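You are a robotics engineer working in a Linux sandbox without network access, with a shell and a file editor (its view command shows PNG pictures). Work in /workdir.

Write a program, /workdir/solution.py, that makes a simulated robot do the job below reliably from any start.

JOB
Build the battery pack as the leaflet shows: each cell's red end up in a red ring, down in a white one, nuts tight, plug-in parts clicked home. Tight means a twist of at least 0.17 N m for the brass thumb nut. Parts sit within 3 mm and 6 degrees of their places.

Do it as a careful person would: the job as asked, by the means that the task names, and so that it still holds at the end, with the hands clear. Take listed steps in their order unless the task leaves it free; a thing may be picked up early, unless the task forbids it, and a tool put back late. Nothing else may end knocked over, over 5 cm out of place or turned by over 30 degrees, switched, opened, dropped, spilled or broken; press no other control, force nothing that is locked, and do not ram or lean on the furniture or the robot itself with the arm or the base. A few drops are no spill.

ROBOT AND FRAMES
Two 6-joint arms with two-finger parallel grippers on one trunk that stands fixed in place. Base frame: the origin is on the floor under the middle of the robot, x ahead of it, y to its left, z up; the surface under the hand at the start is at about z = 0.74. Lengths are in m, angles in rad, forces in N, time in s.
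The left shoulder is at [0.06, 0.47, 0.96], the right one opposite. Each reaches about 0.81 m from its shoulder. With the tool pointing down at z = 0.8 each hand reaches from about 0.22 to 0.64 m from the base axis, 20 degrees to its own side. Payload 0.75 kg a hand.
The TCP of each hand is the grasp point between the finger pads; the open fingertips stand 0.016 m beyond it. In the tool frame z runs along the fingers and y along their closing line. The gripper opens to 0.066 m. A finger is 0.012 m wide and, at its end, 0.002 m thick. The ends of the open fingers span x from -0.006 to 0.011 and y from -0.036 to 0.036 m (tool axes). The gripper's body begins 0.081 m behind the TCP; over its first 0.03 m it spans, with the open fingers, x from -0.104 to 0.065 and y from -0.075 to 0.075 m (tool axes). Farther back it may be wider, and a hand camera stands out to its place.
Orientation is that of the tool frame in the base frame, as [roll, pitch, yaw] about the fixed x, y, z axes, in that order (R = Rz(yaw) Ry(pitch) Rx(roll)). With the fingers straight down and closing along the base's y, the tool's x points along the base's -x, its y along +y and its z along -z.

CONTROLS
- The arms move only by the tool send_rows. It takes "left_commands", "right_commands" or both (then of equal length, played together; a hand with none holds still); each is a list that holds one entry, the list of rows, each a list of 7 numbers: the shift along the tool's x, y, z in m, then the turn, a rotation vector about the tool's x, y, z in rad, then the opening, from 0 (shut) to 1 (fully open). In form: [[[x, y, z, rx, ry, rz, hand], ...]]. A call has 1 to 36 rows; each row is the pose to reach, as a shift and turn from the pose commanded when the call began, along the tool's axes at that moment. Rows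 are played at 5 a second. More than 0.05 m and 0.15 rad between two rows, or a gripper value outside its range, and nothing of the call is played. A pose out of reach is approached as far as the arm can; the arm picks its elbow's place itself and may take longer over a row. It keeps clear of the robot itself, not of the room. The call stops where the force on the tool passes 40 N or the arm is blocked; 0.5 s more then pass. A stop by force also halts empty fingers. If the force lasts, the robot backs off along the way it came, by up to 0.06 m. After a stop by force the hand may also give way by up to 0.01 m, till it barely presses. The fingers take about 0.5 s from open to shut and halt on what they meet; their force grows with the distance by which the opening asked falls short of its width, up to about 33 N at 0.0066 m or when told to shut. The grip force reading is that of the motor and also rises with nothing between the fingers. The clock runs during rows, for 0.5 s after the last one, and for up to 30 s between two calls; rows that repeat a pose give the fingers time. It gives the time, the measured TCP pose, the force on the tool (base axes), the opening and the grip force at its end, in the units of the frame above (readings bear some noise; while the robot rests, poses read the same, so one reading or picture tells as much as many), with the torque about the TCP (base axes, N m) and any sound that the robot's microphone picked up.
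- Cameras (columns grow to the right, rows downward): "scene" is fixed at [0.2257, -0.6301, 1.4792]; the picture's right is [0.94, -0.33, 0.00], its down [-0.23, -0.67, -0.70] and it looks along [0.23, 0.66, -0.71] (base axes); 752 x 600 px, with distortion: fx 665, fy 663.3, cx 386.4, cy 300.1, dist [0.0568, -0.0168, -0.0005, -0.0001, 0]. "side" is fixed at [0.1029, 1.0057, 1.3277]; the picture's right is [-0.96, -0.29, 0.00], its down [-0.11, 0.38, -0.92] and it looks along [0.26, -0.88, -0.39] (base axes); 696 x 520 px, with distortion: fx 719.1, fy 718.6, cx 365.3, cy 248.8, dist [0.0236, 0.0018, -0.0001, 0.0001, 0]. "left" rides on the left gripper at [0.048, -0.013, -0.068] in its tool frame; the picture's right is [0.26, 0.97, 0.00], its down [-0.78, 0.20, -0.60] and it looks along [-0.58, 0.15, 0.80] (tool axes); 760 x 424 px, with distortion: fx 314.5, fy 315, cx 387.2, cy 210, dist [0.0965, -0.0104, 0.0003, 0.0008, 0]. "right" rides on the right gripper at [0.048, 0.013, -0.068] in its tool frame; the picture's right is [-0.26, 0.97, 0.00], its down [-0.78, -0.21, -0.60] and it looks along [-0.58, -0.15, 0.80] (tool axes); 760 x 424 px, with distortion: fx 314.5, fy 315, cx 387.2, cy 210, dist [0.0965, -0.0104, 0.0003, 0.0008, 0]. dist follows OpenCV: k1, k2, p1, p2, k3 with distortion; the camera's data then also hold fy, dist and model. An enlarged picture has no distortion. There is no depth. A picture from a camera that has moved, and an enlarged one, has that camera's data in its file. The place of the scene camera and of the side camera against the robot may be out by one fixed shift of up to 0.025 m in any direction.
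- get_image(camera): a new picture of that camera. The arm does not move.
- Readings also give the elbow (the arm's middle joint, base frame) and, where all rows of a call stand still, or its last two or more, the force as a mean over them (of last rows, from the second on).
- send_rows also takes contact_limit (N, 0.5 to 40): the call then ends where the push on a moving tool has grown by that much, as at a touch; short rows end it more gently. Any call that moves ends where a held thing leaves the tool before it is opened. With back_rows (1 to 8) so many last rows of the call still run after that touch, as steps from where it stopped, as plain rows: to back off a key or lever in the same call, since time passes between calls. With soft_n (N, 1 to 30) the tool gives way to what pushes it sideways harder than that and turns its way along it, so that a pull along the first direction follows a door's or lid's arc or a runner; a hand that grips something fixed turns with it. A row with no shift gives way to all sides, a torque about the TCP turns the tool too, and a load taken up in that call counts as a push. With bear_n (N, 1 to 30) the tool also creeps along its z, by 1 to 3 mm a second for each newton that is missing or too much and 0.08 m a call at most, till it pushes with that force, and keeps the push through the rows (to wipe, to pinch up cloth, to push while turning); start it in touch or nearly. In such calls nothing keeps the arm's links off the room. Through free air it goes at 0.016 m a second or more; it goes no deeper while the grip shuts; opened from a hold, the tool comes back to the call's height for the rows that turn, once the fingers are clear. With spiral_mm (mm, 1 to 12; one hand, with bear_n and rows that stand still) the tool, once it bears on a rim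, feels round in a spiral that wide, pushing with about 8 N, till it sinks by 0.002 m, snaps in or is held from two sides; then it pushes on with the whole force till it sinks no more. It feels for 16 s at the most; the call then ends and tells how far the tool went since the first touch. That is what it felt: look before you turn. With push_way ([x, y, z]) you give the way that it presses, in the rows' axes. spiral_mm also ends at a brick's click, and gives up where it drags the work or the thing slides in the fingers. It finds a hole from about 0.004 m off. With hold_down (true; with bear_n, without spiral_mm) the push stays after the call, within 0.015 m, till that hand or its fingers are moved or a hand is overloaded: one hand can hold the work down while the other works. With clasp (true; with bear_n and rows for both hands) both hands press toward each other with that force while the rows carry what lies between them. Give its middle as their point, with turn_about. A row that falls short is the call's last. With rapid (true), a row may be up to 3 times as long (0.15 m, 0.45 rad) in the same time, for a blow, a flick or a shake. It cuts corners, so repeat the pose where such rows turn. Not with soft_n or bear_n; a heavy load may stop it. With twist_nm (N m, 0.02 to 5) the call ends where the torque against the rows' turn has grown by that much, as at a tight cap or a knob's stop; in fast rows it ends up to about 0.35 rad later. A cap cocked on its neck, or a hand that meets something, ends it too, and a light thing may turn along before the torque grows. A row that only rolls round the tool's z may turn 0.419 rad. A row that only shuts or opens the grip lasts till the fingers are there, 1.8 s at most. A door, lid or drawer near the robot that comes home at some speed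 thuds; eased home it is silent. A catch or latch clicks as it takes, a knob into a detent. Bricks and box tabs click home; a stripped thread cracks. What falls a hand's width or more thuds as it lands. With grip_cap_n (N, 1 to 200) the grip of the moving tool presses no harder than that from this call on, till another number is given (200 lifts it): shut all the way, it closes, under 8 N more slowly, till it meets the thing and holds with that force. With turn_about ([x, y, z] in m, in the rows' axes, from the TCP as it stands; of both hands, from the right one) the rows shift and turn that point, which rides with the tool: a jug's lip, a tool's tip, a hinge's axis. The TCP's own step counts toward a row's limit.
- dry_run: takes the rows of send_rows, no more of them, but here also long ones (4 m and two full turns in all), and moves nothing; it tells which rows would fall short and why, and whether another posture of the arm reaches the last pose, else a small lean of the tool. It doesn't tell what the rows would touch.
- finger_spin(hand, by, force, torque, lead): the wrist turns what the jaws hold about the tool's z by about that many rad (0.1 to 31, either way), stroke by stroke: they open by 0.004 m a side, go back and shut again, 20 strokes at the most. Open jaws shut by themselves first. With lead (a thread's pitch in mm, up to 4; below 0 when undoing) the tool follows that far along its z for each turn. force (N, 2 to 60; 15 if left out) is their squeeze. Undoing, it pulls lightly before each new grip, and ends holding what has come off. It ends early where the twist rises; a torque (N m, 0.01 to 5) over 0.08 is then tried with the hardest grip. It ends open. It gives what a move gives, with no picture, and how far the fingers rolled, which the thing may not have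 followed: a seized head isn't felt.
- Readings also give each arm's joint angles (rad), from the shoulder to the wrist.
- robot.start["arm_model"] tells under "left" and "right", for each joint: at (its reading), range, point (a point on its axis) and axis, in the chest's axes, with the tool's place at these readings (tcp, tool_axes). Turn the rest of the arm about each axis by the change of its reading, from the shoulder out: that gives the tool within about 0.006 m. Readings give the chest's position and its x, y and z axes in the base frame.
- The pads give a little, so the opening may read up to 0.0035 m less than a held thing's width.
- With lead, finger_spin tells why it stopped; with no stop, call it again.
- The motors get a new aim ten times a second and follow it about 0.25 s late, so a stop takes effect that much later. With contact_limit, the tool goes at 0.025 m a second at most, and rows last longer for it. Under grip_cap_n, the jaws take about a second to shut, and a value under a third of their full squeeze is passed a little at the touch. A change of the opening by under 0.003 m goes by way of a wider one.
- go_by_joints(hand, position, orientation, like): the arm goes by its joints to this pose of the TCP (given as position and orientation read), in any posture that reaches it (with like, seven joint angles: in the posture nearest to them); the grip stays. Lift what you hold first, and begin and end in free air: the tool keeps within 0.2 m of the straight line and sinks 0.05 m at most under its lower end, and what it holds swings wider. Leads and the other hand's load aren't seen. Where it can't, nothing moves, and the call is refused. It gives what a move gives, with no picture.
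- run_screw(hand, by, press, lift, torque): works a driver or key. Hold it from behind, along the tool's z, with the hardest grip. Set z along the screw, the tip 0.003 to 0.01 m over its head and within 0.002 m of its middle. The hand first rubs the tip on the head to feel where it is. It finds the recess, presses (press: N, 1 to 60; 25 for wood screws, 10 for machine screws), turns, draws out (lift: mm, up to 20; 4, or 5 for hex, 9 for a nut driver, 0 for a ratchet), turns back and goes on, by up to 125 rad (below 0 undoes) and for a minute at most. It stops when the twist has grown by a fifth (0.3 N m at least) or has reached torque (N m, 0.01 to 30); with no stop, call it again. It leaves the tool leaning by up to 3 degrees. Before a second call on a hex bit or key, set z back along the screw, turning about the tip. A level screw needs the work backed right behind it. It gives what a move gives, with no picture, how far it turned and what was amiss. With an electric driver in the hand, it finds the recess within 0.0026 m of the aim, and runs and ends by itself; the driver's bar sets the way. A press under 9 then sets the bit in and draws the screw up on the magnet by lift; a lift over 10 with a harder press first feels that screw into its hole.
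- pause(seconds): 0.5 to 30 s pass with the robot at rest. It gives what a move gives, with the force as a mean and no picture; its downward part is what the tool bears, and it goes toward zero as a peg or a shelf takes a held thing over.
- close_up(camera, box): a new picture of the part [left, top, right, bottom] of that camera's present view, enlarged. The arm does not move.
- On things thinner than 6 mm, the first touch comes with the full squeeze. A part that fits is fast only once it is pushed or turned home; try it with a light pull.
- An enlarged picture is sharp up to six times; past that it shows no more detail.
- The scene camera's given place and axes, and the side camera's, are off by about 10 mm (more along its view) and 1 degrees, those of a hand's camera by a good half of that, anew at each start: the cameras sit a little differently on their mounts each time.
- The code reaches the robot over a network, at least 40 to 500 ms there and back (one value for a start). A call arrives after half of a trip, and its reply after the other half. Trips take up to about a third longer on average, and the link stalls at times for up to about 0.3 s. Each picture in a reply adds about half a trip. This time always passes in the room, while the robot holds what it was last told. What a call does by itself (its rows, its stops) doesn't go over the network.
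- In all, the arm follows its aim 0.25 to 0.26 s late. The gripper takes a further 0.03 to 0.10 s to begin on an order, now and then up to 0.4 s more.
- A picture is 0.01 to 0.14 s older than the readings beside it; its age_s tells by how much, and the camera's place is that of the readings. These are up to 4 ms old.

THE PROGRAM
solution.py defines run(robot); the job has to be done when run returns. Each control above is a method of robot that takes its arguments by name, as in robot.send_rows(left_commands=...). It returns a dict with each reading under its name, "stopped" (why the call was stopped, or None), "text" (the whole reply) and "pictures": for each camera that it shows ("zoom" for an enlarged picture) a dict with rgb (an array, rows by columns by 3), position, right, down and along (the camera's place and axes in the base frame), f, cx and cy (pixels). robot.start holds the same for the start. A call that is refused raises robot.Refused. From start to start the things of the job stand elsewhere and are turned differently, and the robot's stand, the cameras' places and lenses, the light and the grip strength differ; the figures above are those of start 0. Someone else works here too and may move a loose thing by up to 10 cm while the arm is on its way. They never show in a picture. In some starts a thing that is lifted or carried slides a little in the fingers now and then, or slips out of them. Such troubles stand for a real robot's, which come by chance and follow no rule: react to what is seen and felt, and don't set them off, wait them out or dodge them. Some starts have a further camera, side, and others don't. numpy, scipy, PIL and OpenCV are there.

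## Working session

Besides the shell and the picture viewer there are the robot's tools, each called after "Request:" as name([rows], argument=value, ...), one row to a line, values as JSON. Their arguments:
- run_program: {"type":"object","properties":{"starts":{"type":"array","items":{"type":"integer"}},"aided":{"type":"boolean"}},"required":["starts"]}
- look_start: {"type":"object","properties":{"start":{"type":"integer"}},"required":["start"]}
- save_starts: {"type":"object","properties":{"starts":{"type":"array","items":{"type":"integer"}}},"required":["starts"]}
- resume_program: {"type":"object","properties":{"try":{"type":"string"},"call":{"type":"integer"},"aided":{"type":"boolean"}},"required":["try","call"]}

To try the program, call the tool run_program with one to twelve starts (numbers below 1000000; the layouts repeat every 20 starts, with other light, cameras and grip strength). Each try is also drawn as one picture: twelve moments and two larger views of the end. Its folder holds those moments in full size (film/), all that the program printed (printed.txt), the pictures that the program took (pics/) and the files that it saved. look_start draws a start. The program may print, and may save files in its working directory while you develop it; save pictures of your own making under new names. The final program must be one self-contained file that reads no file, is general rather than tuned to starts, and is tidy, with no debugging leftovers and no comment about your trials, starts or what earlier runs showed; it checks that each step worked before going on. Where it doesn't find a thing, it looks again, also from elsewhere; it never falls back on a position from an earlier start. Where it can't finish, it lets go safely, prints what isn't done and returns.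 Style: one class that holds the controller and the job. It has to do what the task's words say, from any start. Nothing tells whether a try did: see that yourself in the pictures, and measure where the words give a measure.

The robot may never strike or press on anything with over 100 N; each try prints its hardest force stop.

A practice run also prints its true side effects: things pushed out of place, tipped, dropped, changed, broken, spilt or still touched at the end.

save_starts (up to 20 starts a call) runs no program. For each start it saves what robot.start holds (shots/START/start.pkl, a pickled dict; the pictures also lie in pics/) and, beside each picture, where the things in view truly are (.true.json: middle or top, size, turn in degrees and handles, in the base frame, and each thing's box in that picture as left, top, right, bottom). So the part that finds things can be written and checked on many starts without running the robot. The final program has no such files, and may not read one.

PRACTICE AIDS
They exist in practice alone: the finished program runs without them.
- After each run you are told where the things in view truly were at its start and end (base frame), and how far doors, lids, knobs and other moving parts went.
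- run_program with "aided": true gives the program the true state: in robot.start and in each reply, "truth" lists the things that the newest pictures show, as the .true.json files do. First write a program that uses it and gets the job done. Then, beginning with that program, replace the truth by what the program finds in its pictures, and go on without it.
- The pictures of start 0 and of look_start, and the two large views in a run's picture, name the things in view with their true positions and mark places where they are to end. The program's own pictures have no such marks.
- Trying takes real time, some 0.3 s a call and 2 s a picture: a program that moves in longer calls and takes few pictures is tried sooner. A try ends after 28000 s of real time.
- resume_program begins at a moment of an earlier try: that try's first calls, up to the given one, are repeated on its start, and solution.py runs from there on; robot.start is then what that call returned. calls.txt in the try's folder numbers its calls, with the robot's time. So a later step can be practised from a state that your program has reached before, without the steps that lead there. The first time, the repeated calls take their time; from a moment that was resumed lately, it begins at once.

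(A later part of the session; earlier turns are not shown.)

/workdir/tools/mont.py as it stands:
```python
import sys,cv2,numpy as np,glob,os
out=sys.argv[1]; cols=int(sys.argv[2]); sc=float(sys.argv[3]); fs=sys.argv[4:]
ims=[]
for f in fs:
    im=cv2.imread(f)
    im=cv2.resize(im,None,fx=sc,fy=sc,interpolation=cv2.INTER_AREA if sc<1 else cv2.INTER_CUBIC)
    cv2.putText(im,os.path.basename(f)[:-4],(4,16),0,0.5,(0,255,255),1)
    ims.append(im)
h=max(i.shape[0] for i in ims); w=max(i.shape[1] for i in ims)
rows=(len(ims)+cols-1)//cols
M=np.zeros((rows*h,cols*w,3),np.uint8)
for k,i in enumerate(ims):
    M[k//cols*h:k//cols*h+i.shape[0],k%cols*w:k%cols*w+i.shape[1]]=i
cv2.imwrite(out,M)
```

Request:
run_program(starts=[12,13,0,5])

```text
start 12: the program ran to its end; ended at 20 s after 14 calls; force stops 0; side effects: none; picture: runs/004_start12/film.png
truly, at the start (base frame, m): teal lithium cell middle [0.375, 0.245, 0.757], turned 90.0 degrees; teal lithium cell middle [0.375, 0.195, 0.757], turned 90.0 degrees; teal lithium cell middle [0.375, 0.145, 0.757], turned 90.0 degrees; teal lithium cell middle [0.375, 0.095, 0.757], turned 90.0 degrees; teal lithium cell middle [0.475, 0.245, 0.757], turned 90.0 degrees; teal lithium cell middle [0.475, 0.195, 0.757], turned 90.0 degrees; teal lithium cell middle [0.475, 0.145, 0.757], turned 90.0 degrees; teal lithium cell middle [0.475, 0.095, 0.757], turned 90.0 degrees; cell spacer grid middle [0.365, -0.272, 0.769], turned -90.0 degrees; copper contact plate middle [0.585, 0.225, 0.756], turned -90.0 degrees; copper contact plate middle [0.585, 0.14, 0.756], turned -90.0 degrees; battery pack cover middle [0.46, -0.272, 0.767], turned -90.0 degrees; brass thumb nut middle [0.555, 0.078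, 0.754], turned 90.0 degrees; brass thumb nut middle [0.61, 0.078, 0.754], turned 90.0 degrees; green temperature probe middle [0.57, -0.262, 0.772], turned -90.0 degrees; blue blade fuse middle [0.57, -0.21, 0.761], turned -90.0 degrees
truly, at the end (base frame, m): teal lithium cell middle [0.375, 0.245, 0.757], turned 90.0 degrees; teal lithium cell middle [0.375, 0.195, 0.757], turned 90.0 degrees; teal lithium cell middle [0.375, 0.145, 0.757], turned 90.0 degrees; teal lithium cell middle [0.375, 0.095, 0.757], turned 90.0 degrees; teal lithium cell middle [0.475, 0.245, 0.757], turned 90.0 degrees; teal lithium cell middle [0.475, 0.195, 0.757], turned 90.0 degrees; teal lithium cell middle [0.475, 0.145, 0.757], turned 90.0 degrees; teal lithium cell middle [0.475, 0.095, 0.757], turned 90.0 degrees; cell spacer grid middle [0.365, -0.272, 0.769], turned -90.0 degrees; copper contact plate middle [0.585, 0.225, 0.756], turned -90.0 degrees; copper contact plate middle [0.585, 0.14, 0.756], turned -90.0 degrees; battery pack cover middle [0.46, -0.272, 0.767], turned -90.0 degrees; brass thumb nut middle [0.555, 0.078, 0.754], turned 90.0 degrees; brass thumb nut middle [0.61, 0.078, 0.754], turned 90.0 degrees; green temperature probe middle [0.57, -0.262, 0.772], turned -90.0 degrees; blue blade fuse middle [0.57, -0.21, 0.761], turned -90.0 degrees
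move 2.951601982116699
pause10 11.569031715393066
scene holder 4.652509450912476
scene grid 3.1667888164520264
scene cover 4.34125018119812
scene plug 3.259119987487793
scene plates 3.3755438327789307
scene cells 4.114800691604614
side holder 2.887110948562622
side grid 2.843595504760742
side cover 3.4035348892211914
side plug 3.2067008018493652
side plates 4.618655681610107
side cells 2.7564778327941895

start 13: the program ran to its end; ended at 14 s after 14 calls; force stops 0; side effects: none; picture: runs/004_start13/film.png
truly, at the start (base frame, m): teal lithium cell middle [0.375, 0.245, 0.757], turned 90.0 degrees; teal lithium cell middle [0.375, 0.195, 0.757], turned 90.0 degrees; teal lithium cell middle [0.375, 0.145, 0.757], turned 90.0 degrees; teal lithium cell middle [0.375, 0.095, 0.757], turned 90.0 degrees; teal lithium cell middle [0.475, 0.245, 0.757], turned 90.0 degrees; teal lithium cell middle [0.475, 0.195, 0.757], turned 90.0 degrees; teal lithium cell middle [0.475, 0.145, 0.757], turned 90.0 degrees; teal lithium cell middle [0.475, 0.095, 0.757], turned 90.0 degrees; cell spacer grid middle [0.365, -0.272, 0.769], turned -90.0 degrees; copper contact plate middle [0.585, 0.225, 0.756], turned -90.0 degrees; copper contact plate middle [0.585, 0.14, 0.756], turned -90.0 degrees; battery pack cover middle [0.46, -0.272, 0.767], turned -90.0 degrees; brass thumb nut middle [0.555, 0.078, 0.754], turned 90.0 degrees; brass thumb nut middle [0.61, 0.078, 0.754], turned 90.0 degrees; green temperature probe middle [0.57, -0.262, 0.772], turned -90.0 degrees; blue blade fuse middle [0.57, -0.21, 0.761], turned -90.0 degrees
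truly, at the end (base frame, m): teal lithium cell middle [0.375, 0.245, 0.757], turned 90.0 degrees; teal lithium cell middle [0.375, 0.195, 0.757], turned 90.0 degrees; teal lithium cell middle [0.375, 0.145, 0.757], turned 90.0 degrees; teal lithium cell middle [0.375, 0.095, 0.757], turned 90.0 degrees; teal lithium cell middle [0.475, 0.245, 0.757], turned 90.0 degrees; teal lithium cell middle [0.475, 0.195, 0.757], turned 90.0 degrees; teal lithium cell middle [0.475, 0.145, 0.757], turned 90.0 degrees; teal lithium cell middle [0.475, 0.095, 0.757], turned 90.0 degrees; cell spacer grid middle [0.365, -0.272, 0.769], turned -90.0 degrees; copper contact plate middle [0.585, 0.225, 0.756], turned -90.0 degrees; copper contact plate middle [0.585, 0.14, 0.756], turned -90.0 degrees; battery pack cover middle [0.46, -0.272, 0.767], turned -90.0 degrees; brass thumb nut middle [0.555, 0.078, 0.754], turned 90.0 degrees; brass thumb nut middle [0.61, 0.078, 0.754], turned 90.0 degrees; green temperature probe middle [0.57, -0.262, 0.772], turned -90.0 degrees; blue blade fuse middle [0.57, -0.21, 0.761], turned -90.0 degrees
move 2.456202745437622
pause10 12.336710691452026
scene holder 4.363941192626953
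scene grid 3.2196803092956543
scene cover 2.6121299266815186
scene plug 2.25137996673584
scene plates 2.5287630558013916
scene cells 2.5835745334625244
side holder 2.3354296684265137
side grid 2.161593198776245
side cover 1.9834270477294922
side plug 2.121029853820801
side plates 2.9222707748413086
side cells 2.385103940963745

start 0: the program ran to its end; ended at 14 s after 14 calls; force stops 0; side effects: none; picture: runs/004_start0/film.png
truly, at the start (base frame, m): teal lithium cell middle [0.375, 0.245, 0.757], turned 90.0 degrees; teal lithium cell middle [0.375, 0.195, 0.757], turned 90.0 degrees; teal lithium cell middle [0.375, 0.145, 0.757], turned 90.0 degrees; teal lithium cell middle [0.375, 0.095, 0.757], turned 90.0 degrees; teal lithium cell middle [0.475, 0.245, 0.757], turned 90.0 degrees; teal lithium cell middle [0.475, 0.195, 0.757], turned 90.0 degrees; teal lithium cell middle [0.475, 0.145, 0.757], turned 90.0 degrees; teal lithium cell middle [0.475, 0.095, 0.757], turned 90.0 degrees; cell spacer grid middle [0.365, -0.272, 0.769], turned -90.0 degrees; copper contact plate middle [0.585, 0.225, 0.756], turned -90.0 degrees; copper contact plate middle [0.585, 0.14, 0.756], turned -90.0 degrees; battery pack cover middle [0.46, -0.272, 0.767], turned -90.0 degrees; brass thumb nut middle [0.555, 0.078, 0.754], turned 90.0 degrees; brass thumb nut middle [0.61, 0.078, 0.754], turned 90.0 degrees; green temperature probe middle [0.57, -0.262, 0.772], turned -90.0 degrees; blue blade fuse middle [0.57, -0.21, 0.761], turned -90.0 degrees
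truly, at the end (base frame, m): teal lithium cell middle [0.375, 0.245, 0.757], turned 90.0 degrees; teal lithium cell middle [0.375, 0.195, 0.757], turned 90.0 degrees; teal lithium cell middle [0.375, 0.145, 0.757], turned 90.0 degrees; teal lithium cell middle [0.375, 0.095, 0.757], turned 90.0 degrees; teal lithium cell middle [0.475, 0.245, 0.757], turned 90.0 degrees; teal lithium cell middle [0.475, 0.195, 0.757], turned 90.0 degrees; teal lithium cell middle [0.475, 0.145, 0.757], turned 90.0 degrees; teal lithium cell middle [0.475, 0.095, 0.757], turned 90.0 degrees; cell spacer grid middle [0.365, -0.272, 0.769], turned -90.0 degrees; copper contact plate middle [0.585, 0.225, 0.756], turned -90.0 degrees; copper contact plate middle [0.585, 0.14, 0.756], turned -90.0 degrees; battery pack cover middle [0.46, -0.272, 0.767], turned -90.0 degrees; brass thumb nut middle [0.555, 0.078, 0.754], turned 90.0 degrees; brass thumb nut middle [0.61, 0.078, 0.754], turned 90.0 degrees; green temperature probe middle [0.57, -0.262, 0.772], turned -90.0 degrees; blue blade fuse middle [0.57, -0.21, 0.761], turned -90.0 degrees
move 2.5406973361968994
pause10 9.844724655151367
scene holder 3.5017898082733154
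scene grid 2.5071768760681152
scene cover 2.167914628982544
scene plug 2.173236846923828
scene plates 3.414581060409546
scene cells 2.656602621078491
side holder 3.798835039138794
side grid 1.916198968887329
side cover 2.3881990909576416
side plug 2.007148027420044
side plates 2.2325592041015625
side cells 2.7515604496002197

start 5: the program ran to its end; ended at 15 s after 14 calls; force stops 0; side effects: none; picture: runs/004_start5/film.png
truly, at the start (base frame, m): teal lithium cell middle [0.375, 0.245, 0.757], turned 90.0 degrees; teal lithium cell middle [0.375, 0.195, 0.757], turned 90.0 degrees; teal lithium cell middle [0.375, 0.145, 0.757], turned 90.0 degrees; teal lithium cell middle [0.375, 0.095, 0.757], turned 90.0 degrees; teal lithium cell middle [0.475, 0.245, 0.757], turned 90.0 degrees; teal lithium cell middle [0.475, 0.195, 0.757], turned 90.0 degrees; teal lithium cell middle [0.475, 0.145, 0.757], turned 90.0 degrees; teal lithium cell middle [0.475, 0.095, 0.757], turned 90.0 degrees; cell spacer grid middle [0.365, -0.272, 0.769], turned -90.0 degrees; copper contact plate middle [0.585, 0.225, 0.756], turned -90.0 degrees; copper contact plate middle [0.585, 0.14, 0.756], turned -90.0 degrees; battery pack cover middle [0.46, -0.272, 0.767], turned -90.0 degrees; brass thumb nut middle [0.555, 0.078, 0.754], turned 90.0 degrees; brass thumb nut middle [0.61, 0.078, 0.754], turned 90.0 degrees; green temperature probe middle [0.57, -0.262, 0.772], turned -90.0 degrees; blue blade fuse middle [0.57, -0.21, 0.761], turned -90.0 degrees
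truly, at the end (base frame, m): teal lithium cell middle [0.375, 0.245, 0.757], turned 90.0 degrees; teal lithium cell middle [0.375, 0.195, 0.757], turned 90.0 degrees; teal lithium cell middle [0.375, 0.145, 0.757], turned 90.0 degrees; teal lithium cell middle [0.375, 0.095, 0.757], turned 90.0 degrees; teal lithium cell middle [0.475, 0.245, 0.757], turned 90.0 degrees; teal lithium cell middle [0.475, 0.195, 0.757], turned 90.0 degrees; teal lithium cell middle [0.475, 0.145, 0.757], turned 90.0 degrees; teal lithium cell middle [0.475, 0.095, 0.757], turned 90.0 degrees; cell spacer grid middle [0.365, -0.272, 0.769], turned -90.0 degrees; copper contact plate middle [0.585, 0.225, 0.756], turned -90.0 degrees; copper contact plate middle [0.585, 0.14, 0.756], turned -90.0 degrees; battery pack cover middle [0.46, -0.272, 0.767], turned -90.0 degrees; brass thumb nut middle [0.555, 0.078, 0.754], turned 90.0 degrees; brass thumb nut middle [0.61, 0.078, 0.754], turned 90.0 degrees; green temperature probe middle [0.57, -0.262, 0.772], turned -90.0 degrees; blue blade fuse middle [0.57, -0.21, 0.761], turned -90.0 degrees
move 2.6189939975738525
pause10 12.952244281768799
scene holder 5.208019495010376
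scene grid 3.097693920135498
scene cover 2.5726256370544434
scene plug 3.0388524532318115
scene plates 2.6109917163848877
scene cells 2.7159762382507324
side holder 2.6176881790161133
side grid 2.95650577545166
side cover 3.3012561798095703
side plug 2.482642889022827
side plates 2.498478889465332
side cells 2.331085681915283
```

```bash
cd /workdir; ls runs; ls runs/*_start12/pics | tail -30; ls -la --time-style=full-iso runs/00[4-7]*/printed.txt
```

```text
002_start13
003_start12
004_start0
004_start12
004_start13
004_start5
000_right.json
000_right.png
000_scene.json
000_scene.png
000_side.json
000_side.png
004_zoom.json
004_zoom.png
005_zoom.json
005_zoom.png
006_zoom.json
006_zoom.png
007_zoom.json
007_zoom.png
008_zoom.json
008_zoom.png
009_zoom.json
009_zoom.png
010_zoom.json
010_zoom.png
011_zoom.json
011_zoom.png
012_zoom.json
012_zoom.png
013_zoom.json
013_zoom.png
015_zoom.json
015_zoom.png
016_zoom.json
016_zoom.png
-rw-r--r-- 1 agent agent 409 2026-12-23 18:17:19.435572995 +0000 runs/004_start0/printed.txt
-rw-r--r-- 1 agent agent 408 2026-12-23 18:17:32.799572395 +0000 runs/004_start12/printed.txt
-rw-r--r-- 1 agent agent 410 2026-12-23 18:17:25.271572733 +0000 runs/004_start13/printed.txt
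-rw-r--r-- 1 agent agent 410 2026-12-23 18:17:30.243572510 +0000 runs/004_start5/printed.txt
```

```bash
cd /workdir; python3 tools/mont.py v/m.png 3 0.88 $(ls runs/004_start12/pics/*zoom.png | head -6) $(ls runs/004_start5/pics/*zoom.png | sed -n '1p;4p;6p')
```

```text
(no output)
```

View /workdir/v/m.png

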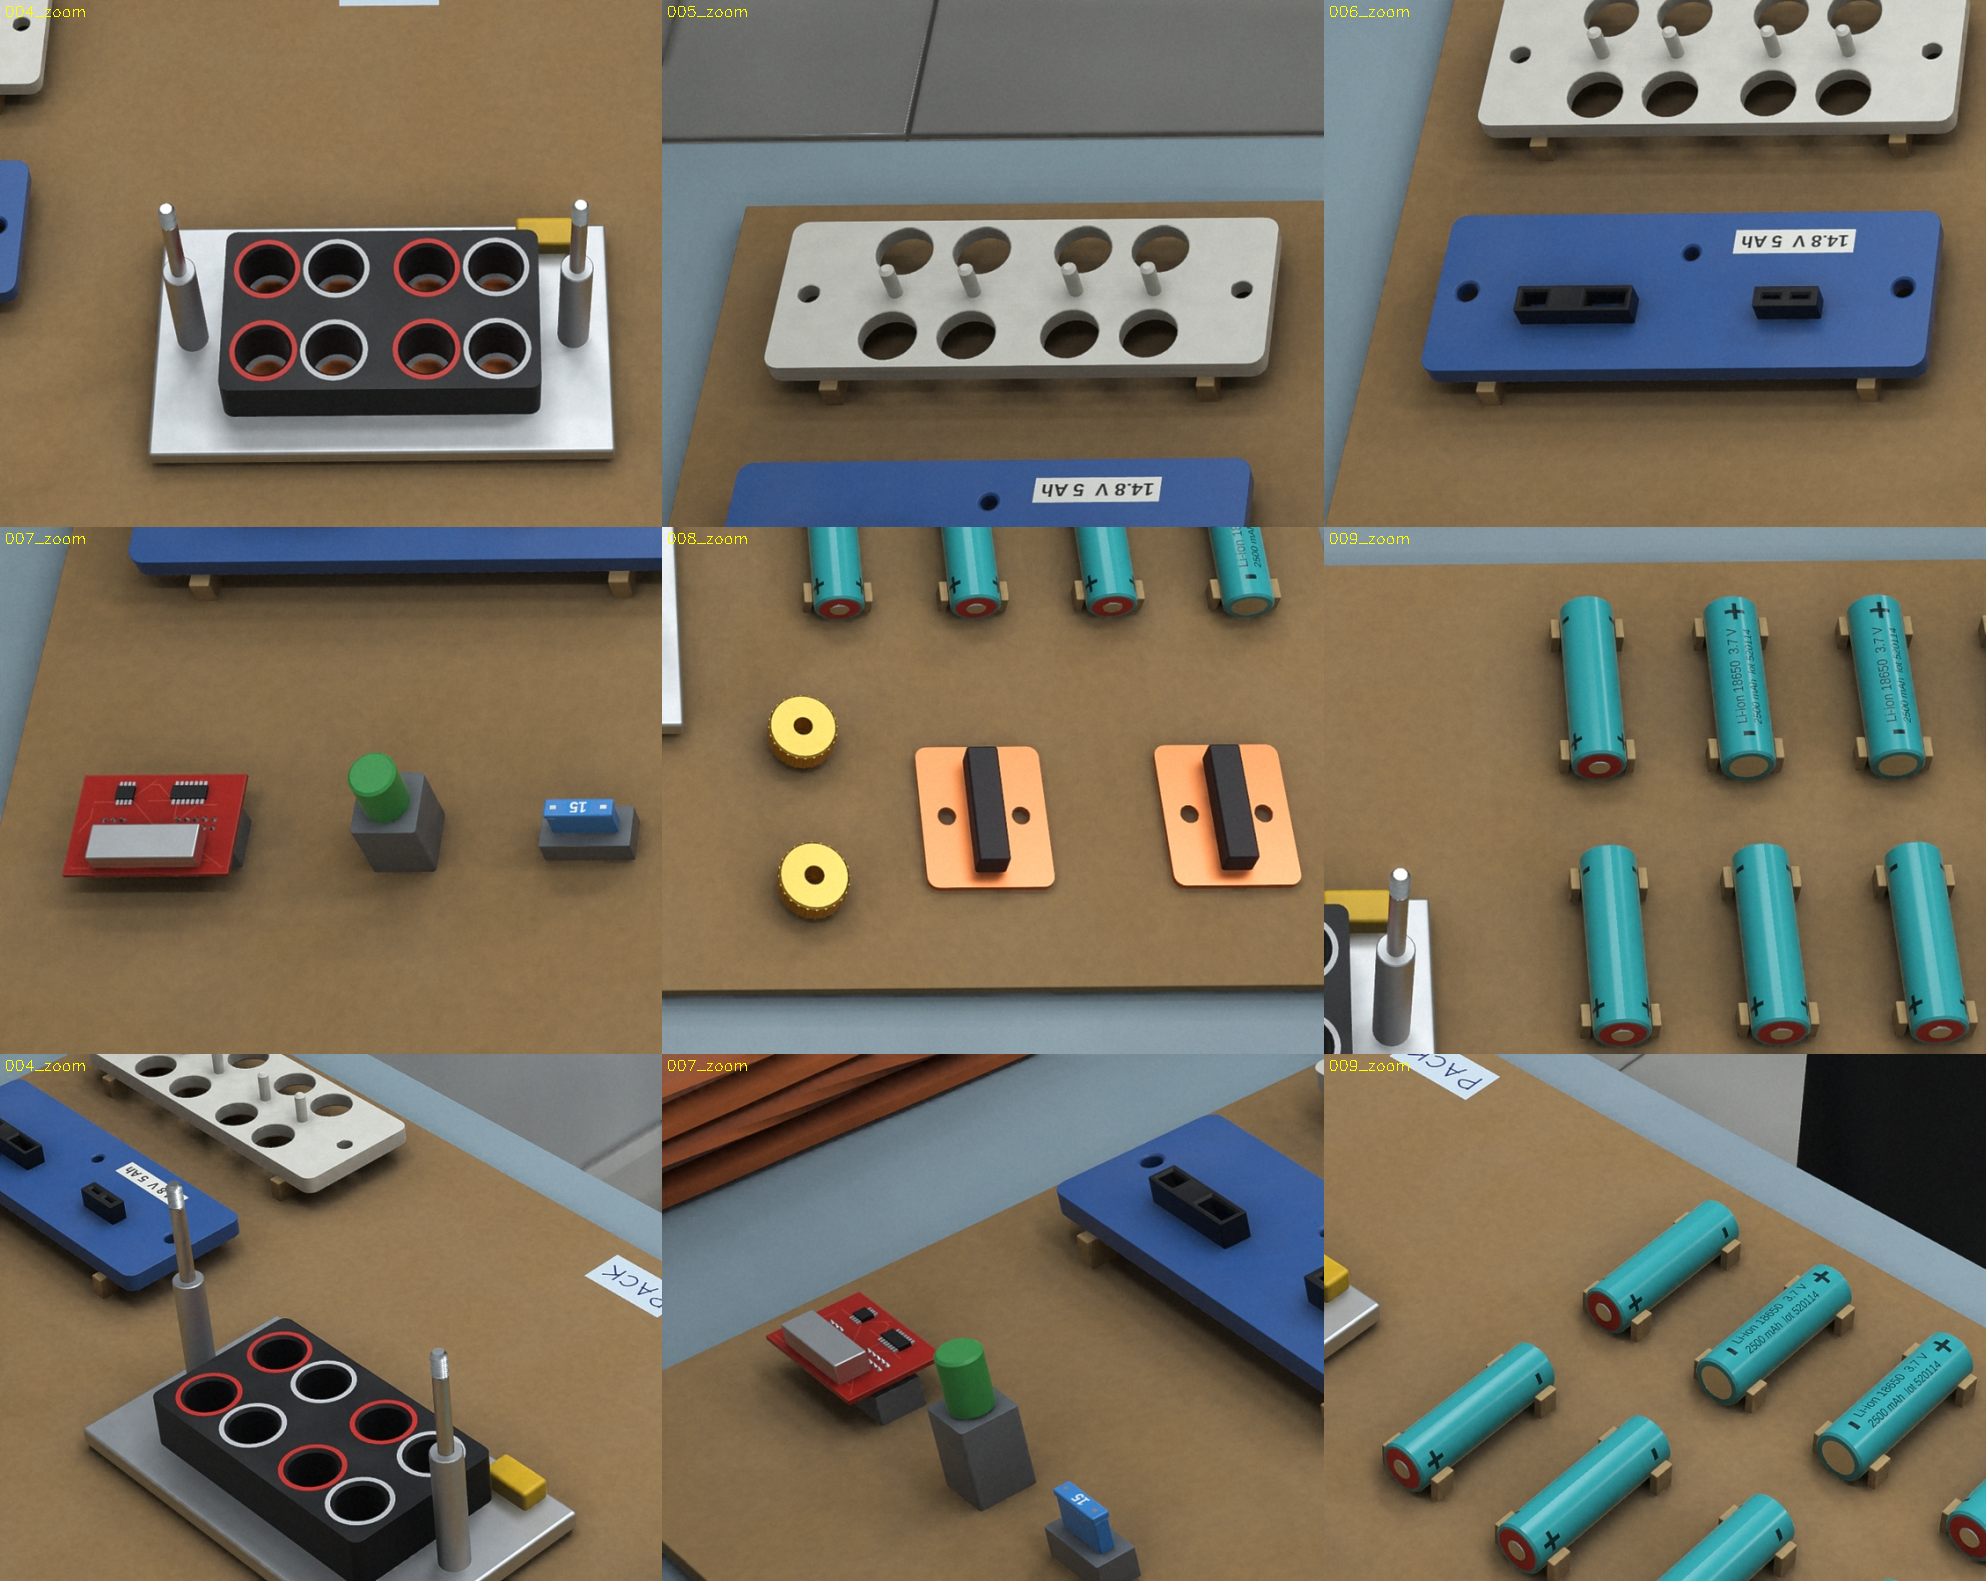

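```bash
cd /workdir; cat > tools/bp.py <<'EOF'
import json,numpy as np
np.set_printoptions(precision=1,suppress=True,linewidth=200)
def cam(f):
    j=json.load(open(f)); return np.array(j['position']),np.array([j['right'],j['down'],j['along']]).T,j
def bp(f,pts,z,off=(0,0),sc=0.88):
    p,R,j=cam(f); out=[]
    for u,v in pts:
        u=(u-off[0])/sc; v=(v-off[1])/sc
        d=R@np.array([(u-j['cx'])/j['f'],(v-j['cy'])/j['f'],1]); out.append(p+d*(z-p[2])/d[2])
    return np.array(out)[:,:2]*1e3
if __name__=='__main__':
    D='runs/004_start12/pics/'
    print('nuts',bp(D+'008_zoom.json',[(803,726),(814,875)],0.761,(662,527)))
    print('plate corners',bp(D+'008_zoom.json',[(914,746),(1037,746),(1056,887),(928,887),(947,815),(1021,815)],0.750,(662,527)))
    print('handle',bp(D+'008_zoom.json',[(967,747),(997,747),(1011,860),(979,860)],0.763,(662,527)))
    print('grid corners',bp(D+'005_zoom.json',[(796,222),(1280,217),(1275,364),(763,368)],0.766,(662,0)))
    print('grid holes',bp(D+'005_zoom.json',[(809,293),(1242,289),(905,250),(982,249),(1083,248),(1160,247),(887,334),(966,333),(1069,332),(1148,331),(858,334),(917,334),(798,293),(820,293)],0.766,(662,0)))
    print('grid pins top',bp(D+'005_zoom.json',[(887,270),(965,269),(1069,268),(1148,267)],0.780,(662,0)))
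    print('cover corners',bp(D+'006_zoom.json',[(1452,215),(1943,211),(1930,366),(1420,370)],0.766,(1324,0)))
    print('cover holes',bp(D+'006_zoom.json',[(1467,291),(1903,287),(1692,252),(1735,230),(1856,229),(1853,252),(1733,253)],0.766,(1324,0)))
    print('sockets',bp(D+'006_zoom.json',[(1517,286),(1635,285),(1633,310),(1513,311),(1754,286),(1820,286),(1819,305),(1752,305)],0.775,(1324,0)))
    print('rings',bp(D+'004_zoom.json',[(267,268),(336,267),(427,267),(496,266),(264,349),(334,348),(426,348),(497,347),(229,349),(298,349),(235,349),(292,349)],0.778))
    print('block',bp(D+'004_zoom.json',[(226,233),(538,231),(541,386),(218,389)],0.778))
    print('base',bp(D+'004_zoom.json',[(160,231),(604,227),(614,451),(150,454),(192,337),(573,334)],0.756))
    for z in (0.79,0.80,0.81): print('sleeve',z,bp(D+'004_zoom.json',[(179,272),(576,270),(163,272),(195,272)],z))
    for z in (0.84,0.85,0.86,0.87): print('stud',z,bp(D+'004_zoom.json',[(166,208),(581,205)],z))
    print('yellow',bp(D+'004_zoom.json',[(517,219),(572,219),(572,244)],0.764))
    print('board',bp(D+'007_zoom.json',[(85,775),(248,774),(227,875),(63,876)],0.770,(0,527)))
    print('sink',bp(D+'007_zoom.json',[(91,825),(203,824),(197,856),(85,857)],0.778,(0,527)))
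    print('fuse',bp(D+'007_zoom.json',[(545,799),(615,799),(614,813),(543,813)],0.771,(0,527)))
    print('probe',bp(D+'007_zoom.json',[(372,774),(348,774),(397,774)],0.794,(0,527)))
EOF
python3 tools/bp.py | tr -d '\n' | sed 's/\]\]/]]\n/g'
```

```text
nuts [[561.8  83.9] [615.9  83.7]]
plate corners [[564.8 123.7] [565.2 166.9] [616.6 166.8] [616.2 123.4] [590.4 132.6] [590.7 158.2]]
handle [[571.1 139.8] [571.2 150.2] [612.  150.1] [611.9 139.3]]
grid corners [[ 347.5 -338.5] [ 346.9 -178.4] [ 405.1 -174.7] [ 405.1 -338.4]]
grid holes [[ 376.1 -329. ] [ 375.8 -188.1] [ 359.2 -300.5] [ 359.  -275.3] [ 358.9 -242.1] [ 358.8 -216.8] [ 392.4 -300.9] [ 392.2 -275.5] [ 392.1 -242.3] [ 392.  -216.9] [ 392.3 -310.3] [ 392.5 -291.3] [ 376.  -332.6] [ 376.1 -325.4]]
grid pins top [[ 377.  -300.1] [ 376.8 -275.1] [ 376.7 -241.6] [ 376.6 -216.2]]
cover corners [[ 440.2 -339.9] [ 440.2 -178.4] [ 497.7 -177.1] [ 497.6 -338.9]]
cover holes [[ 469.  -329.5] [ 468.8 -188.6] [ 455.  -258.9] [ 446.8 -246. ] [ 446.8 -206.3] [ 455.5 -206.3] [ 455.5 -245.4]]
sockets [[ 472.5 -310.3] [ 472.4 -272.6] [ 481.6 -271.8] [ 481.6 -309.9] [ 473.2 -234.4] [ 473.4 -213.3] [ 480.3 -212.8] [ 480.1 -234.2]]
rings [[494.8 -84.2] [494.6 -58.7] [494.9 -25.1] [494.8   0.4] [528.  -84.1] [527.9 -58.7] [528.2 -25.5] [528.    0.2] [527.9 -96.7] [528.1 -71.8] [527.9 -94.6] [528.1 -73.9]]
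block [[ 479.9 -100.1] [ 480.1   16.4] [ 543.7   15.7] [ 543.8  -99.9]]
base [[ 466.2 -127.9] [ 466.    42.6] [ 559.    42.3] [ 558.5 -125.6] [ 511.6 -113. ] [ 511.7   29.1]]
sleeve 0.79 [[ 502.8 -115.2] [ 503.3   29.3] [ 502.7 -121. ] [ 502.8 -109.3]]
sleeve 0.8 [[ 508.3 -113.9] [ 508.8   28.7] [ 508.2 -119.6] [ 508.3 -108.1]]
sleeve 0.81 [[ 513.8 -112.6] [ 514.3   28.2] [ 513.7 -118.3] [ 513.8 -106.9]]
stud 0.84 [[ 505.1 -114.8] [ 505.3   29.1]]
stud 0.85 [[ 511.  -113.4] [ 511.1   28.5]]
stud 0.86 [[ 516.8 -112. ] [ 516.9   27.9]]
stud 0.87 [[ 522.6 -110.7] [ 522.8   27.3]]
yellow [[466.8   9.1] [467.   30. ] [477.9  29.7]]
board [[ 565.6 -335.5] [ 565.7 -290.8] [ 595.  -291.2] [ 594.9 -335.3]]
sink [[ 583.8 -327.7] [ 583.8 -297.6] [ 592.9 -297.5] [ 592.9 -327.4]]
fuse [[ 574.3 -208.2] [ 574.5 -189.1] [ 578.6 -188.9] [ 578.4 -208.2]]
probe [[ 577.  -249.6] [ 577.  -256. ] [ 577.1 -242.9]]
```

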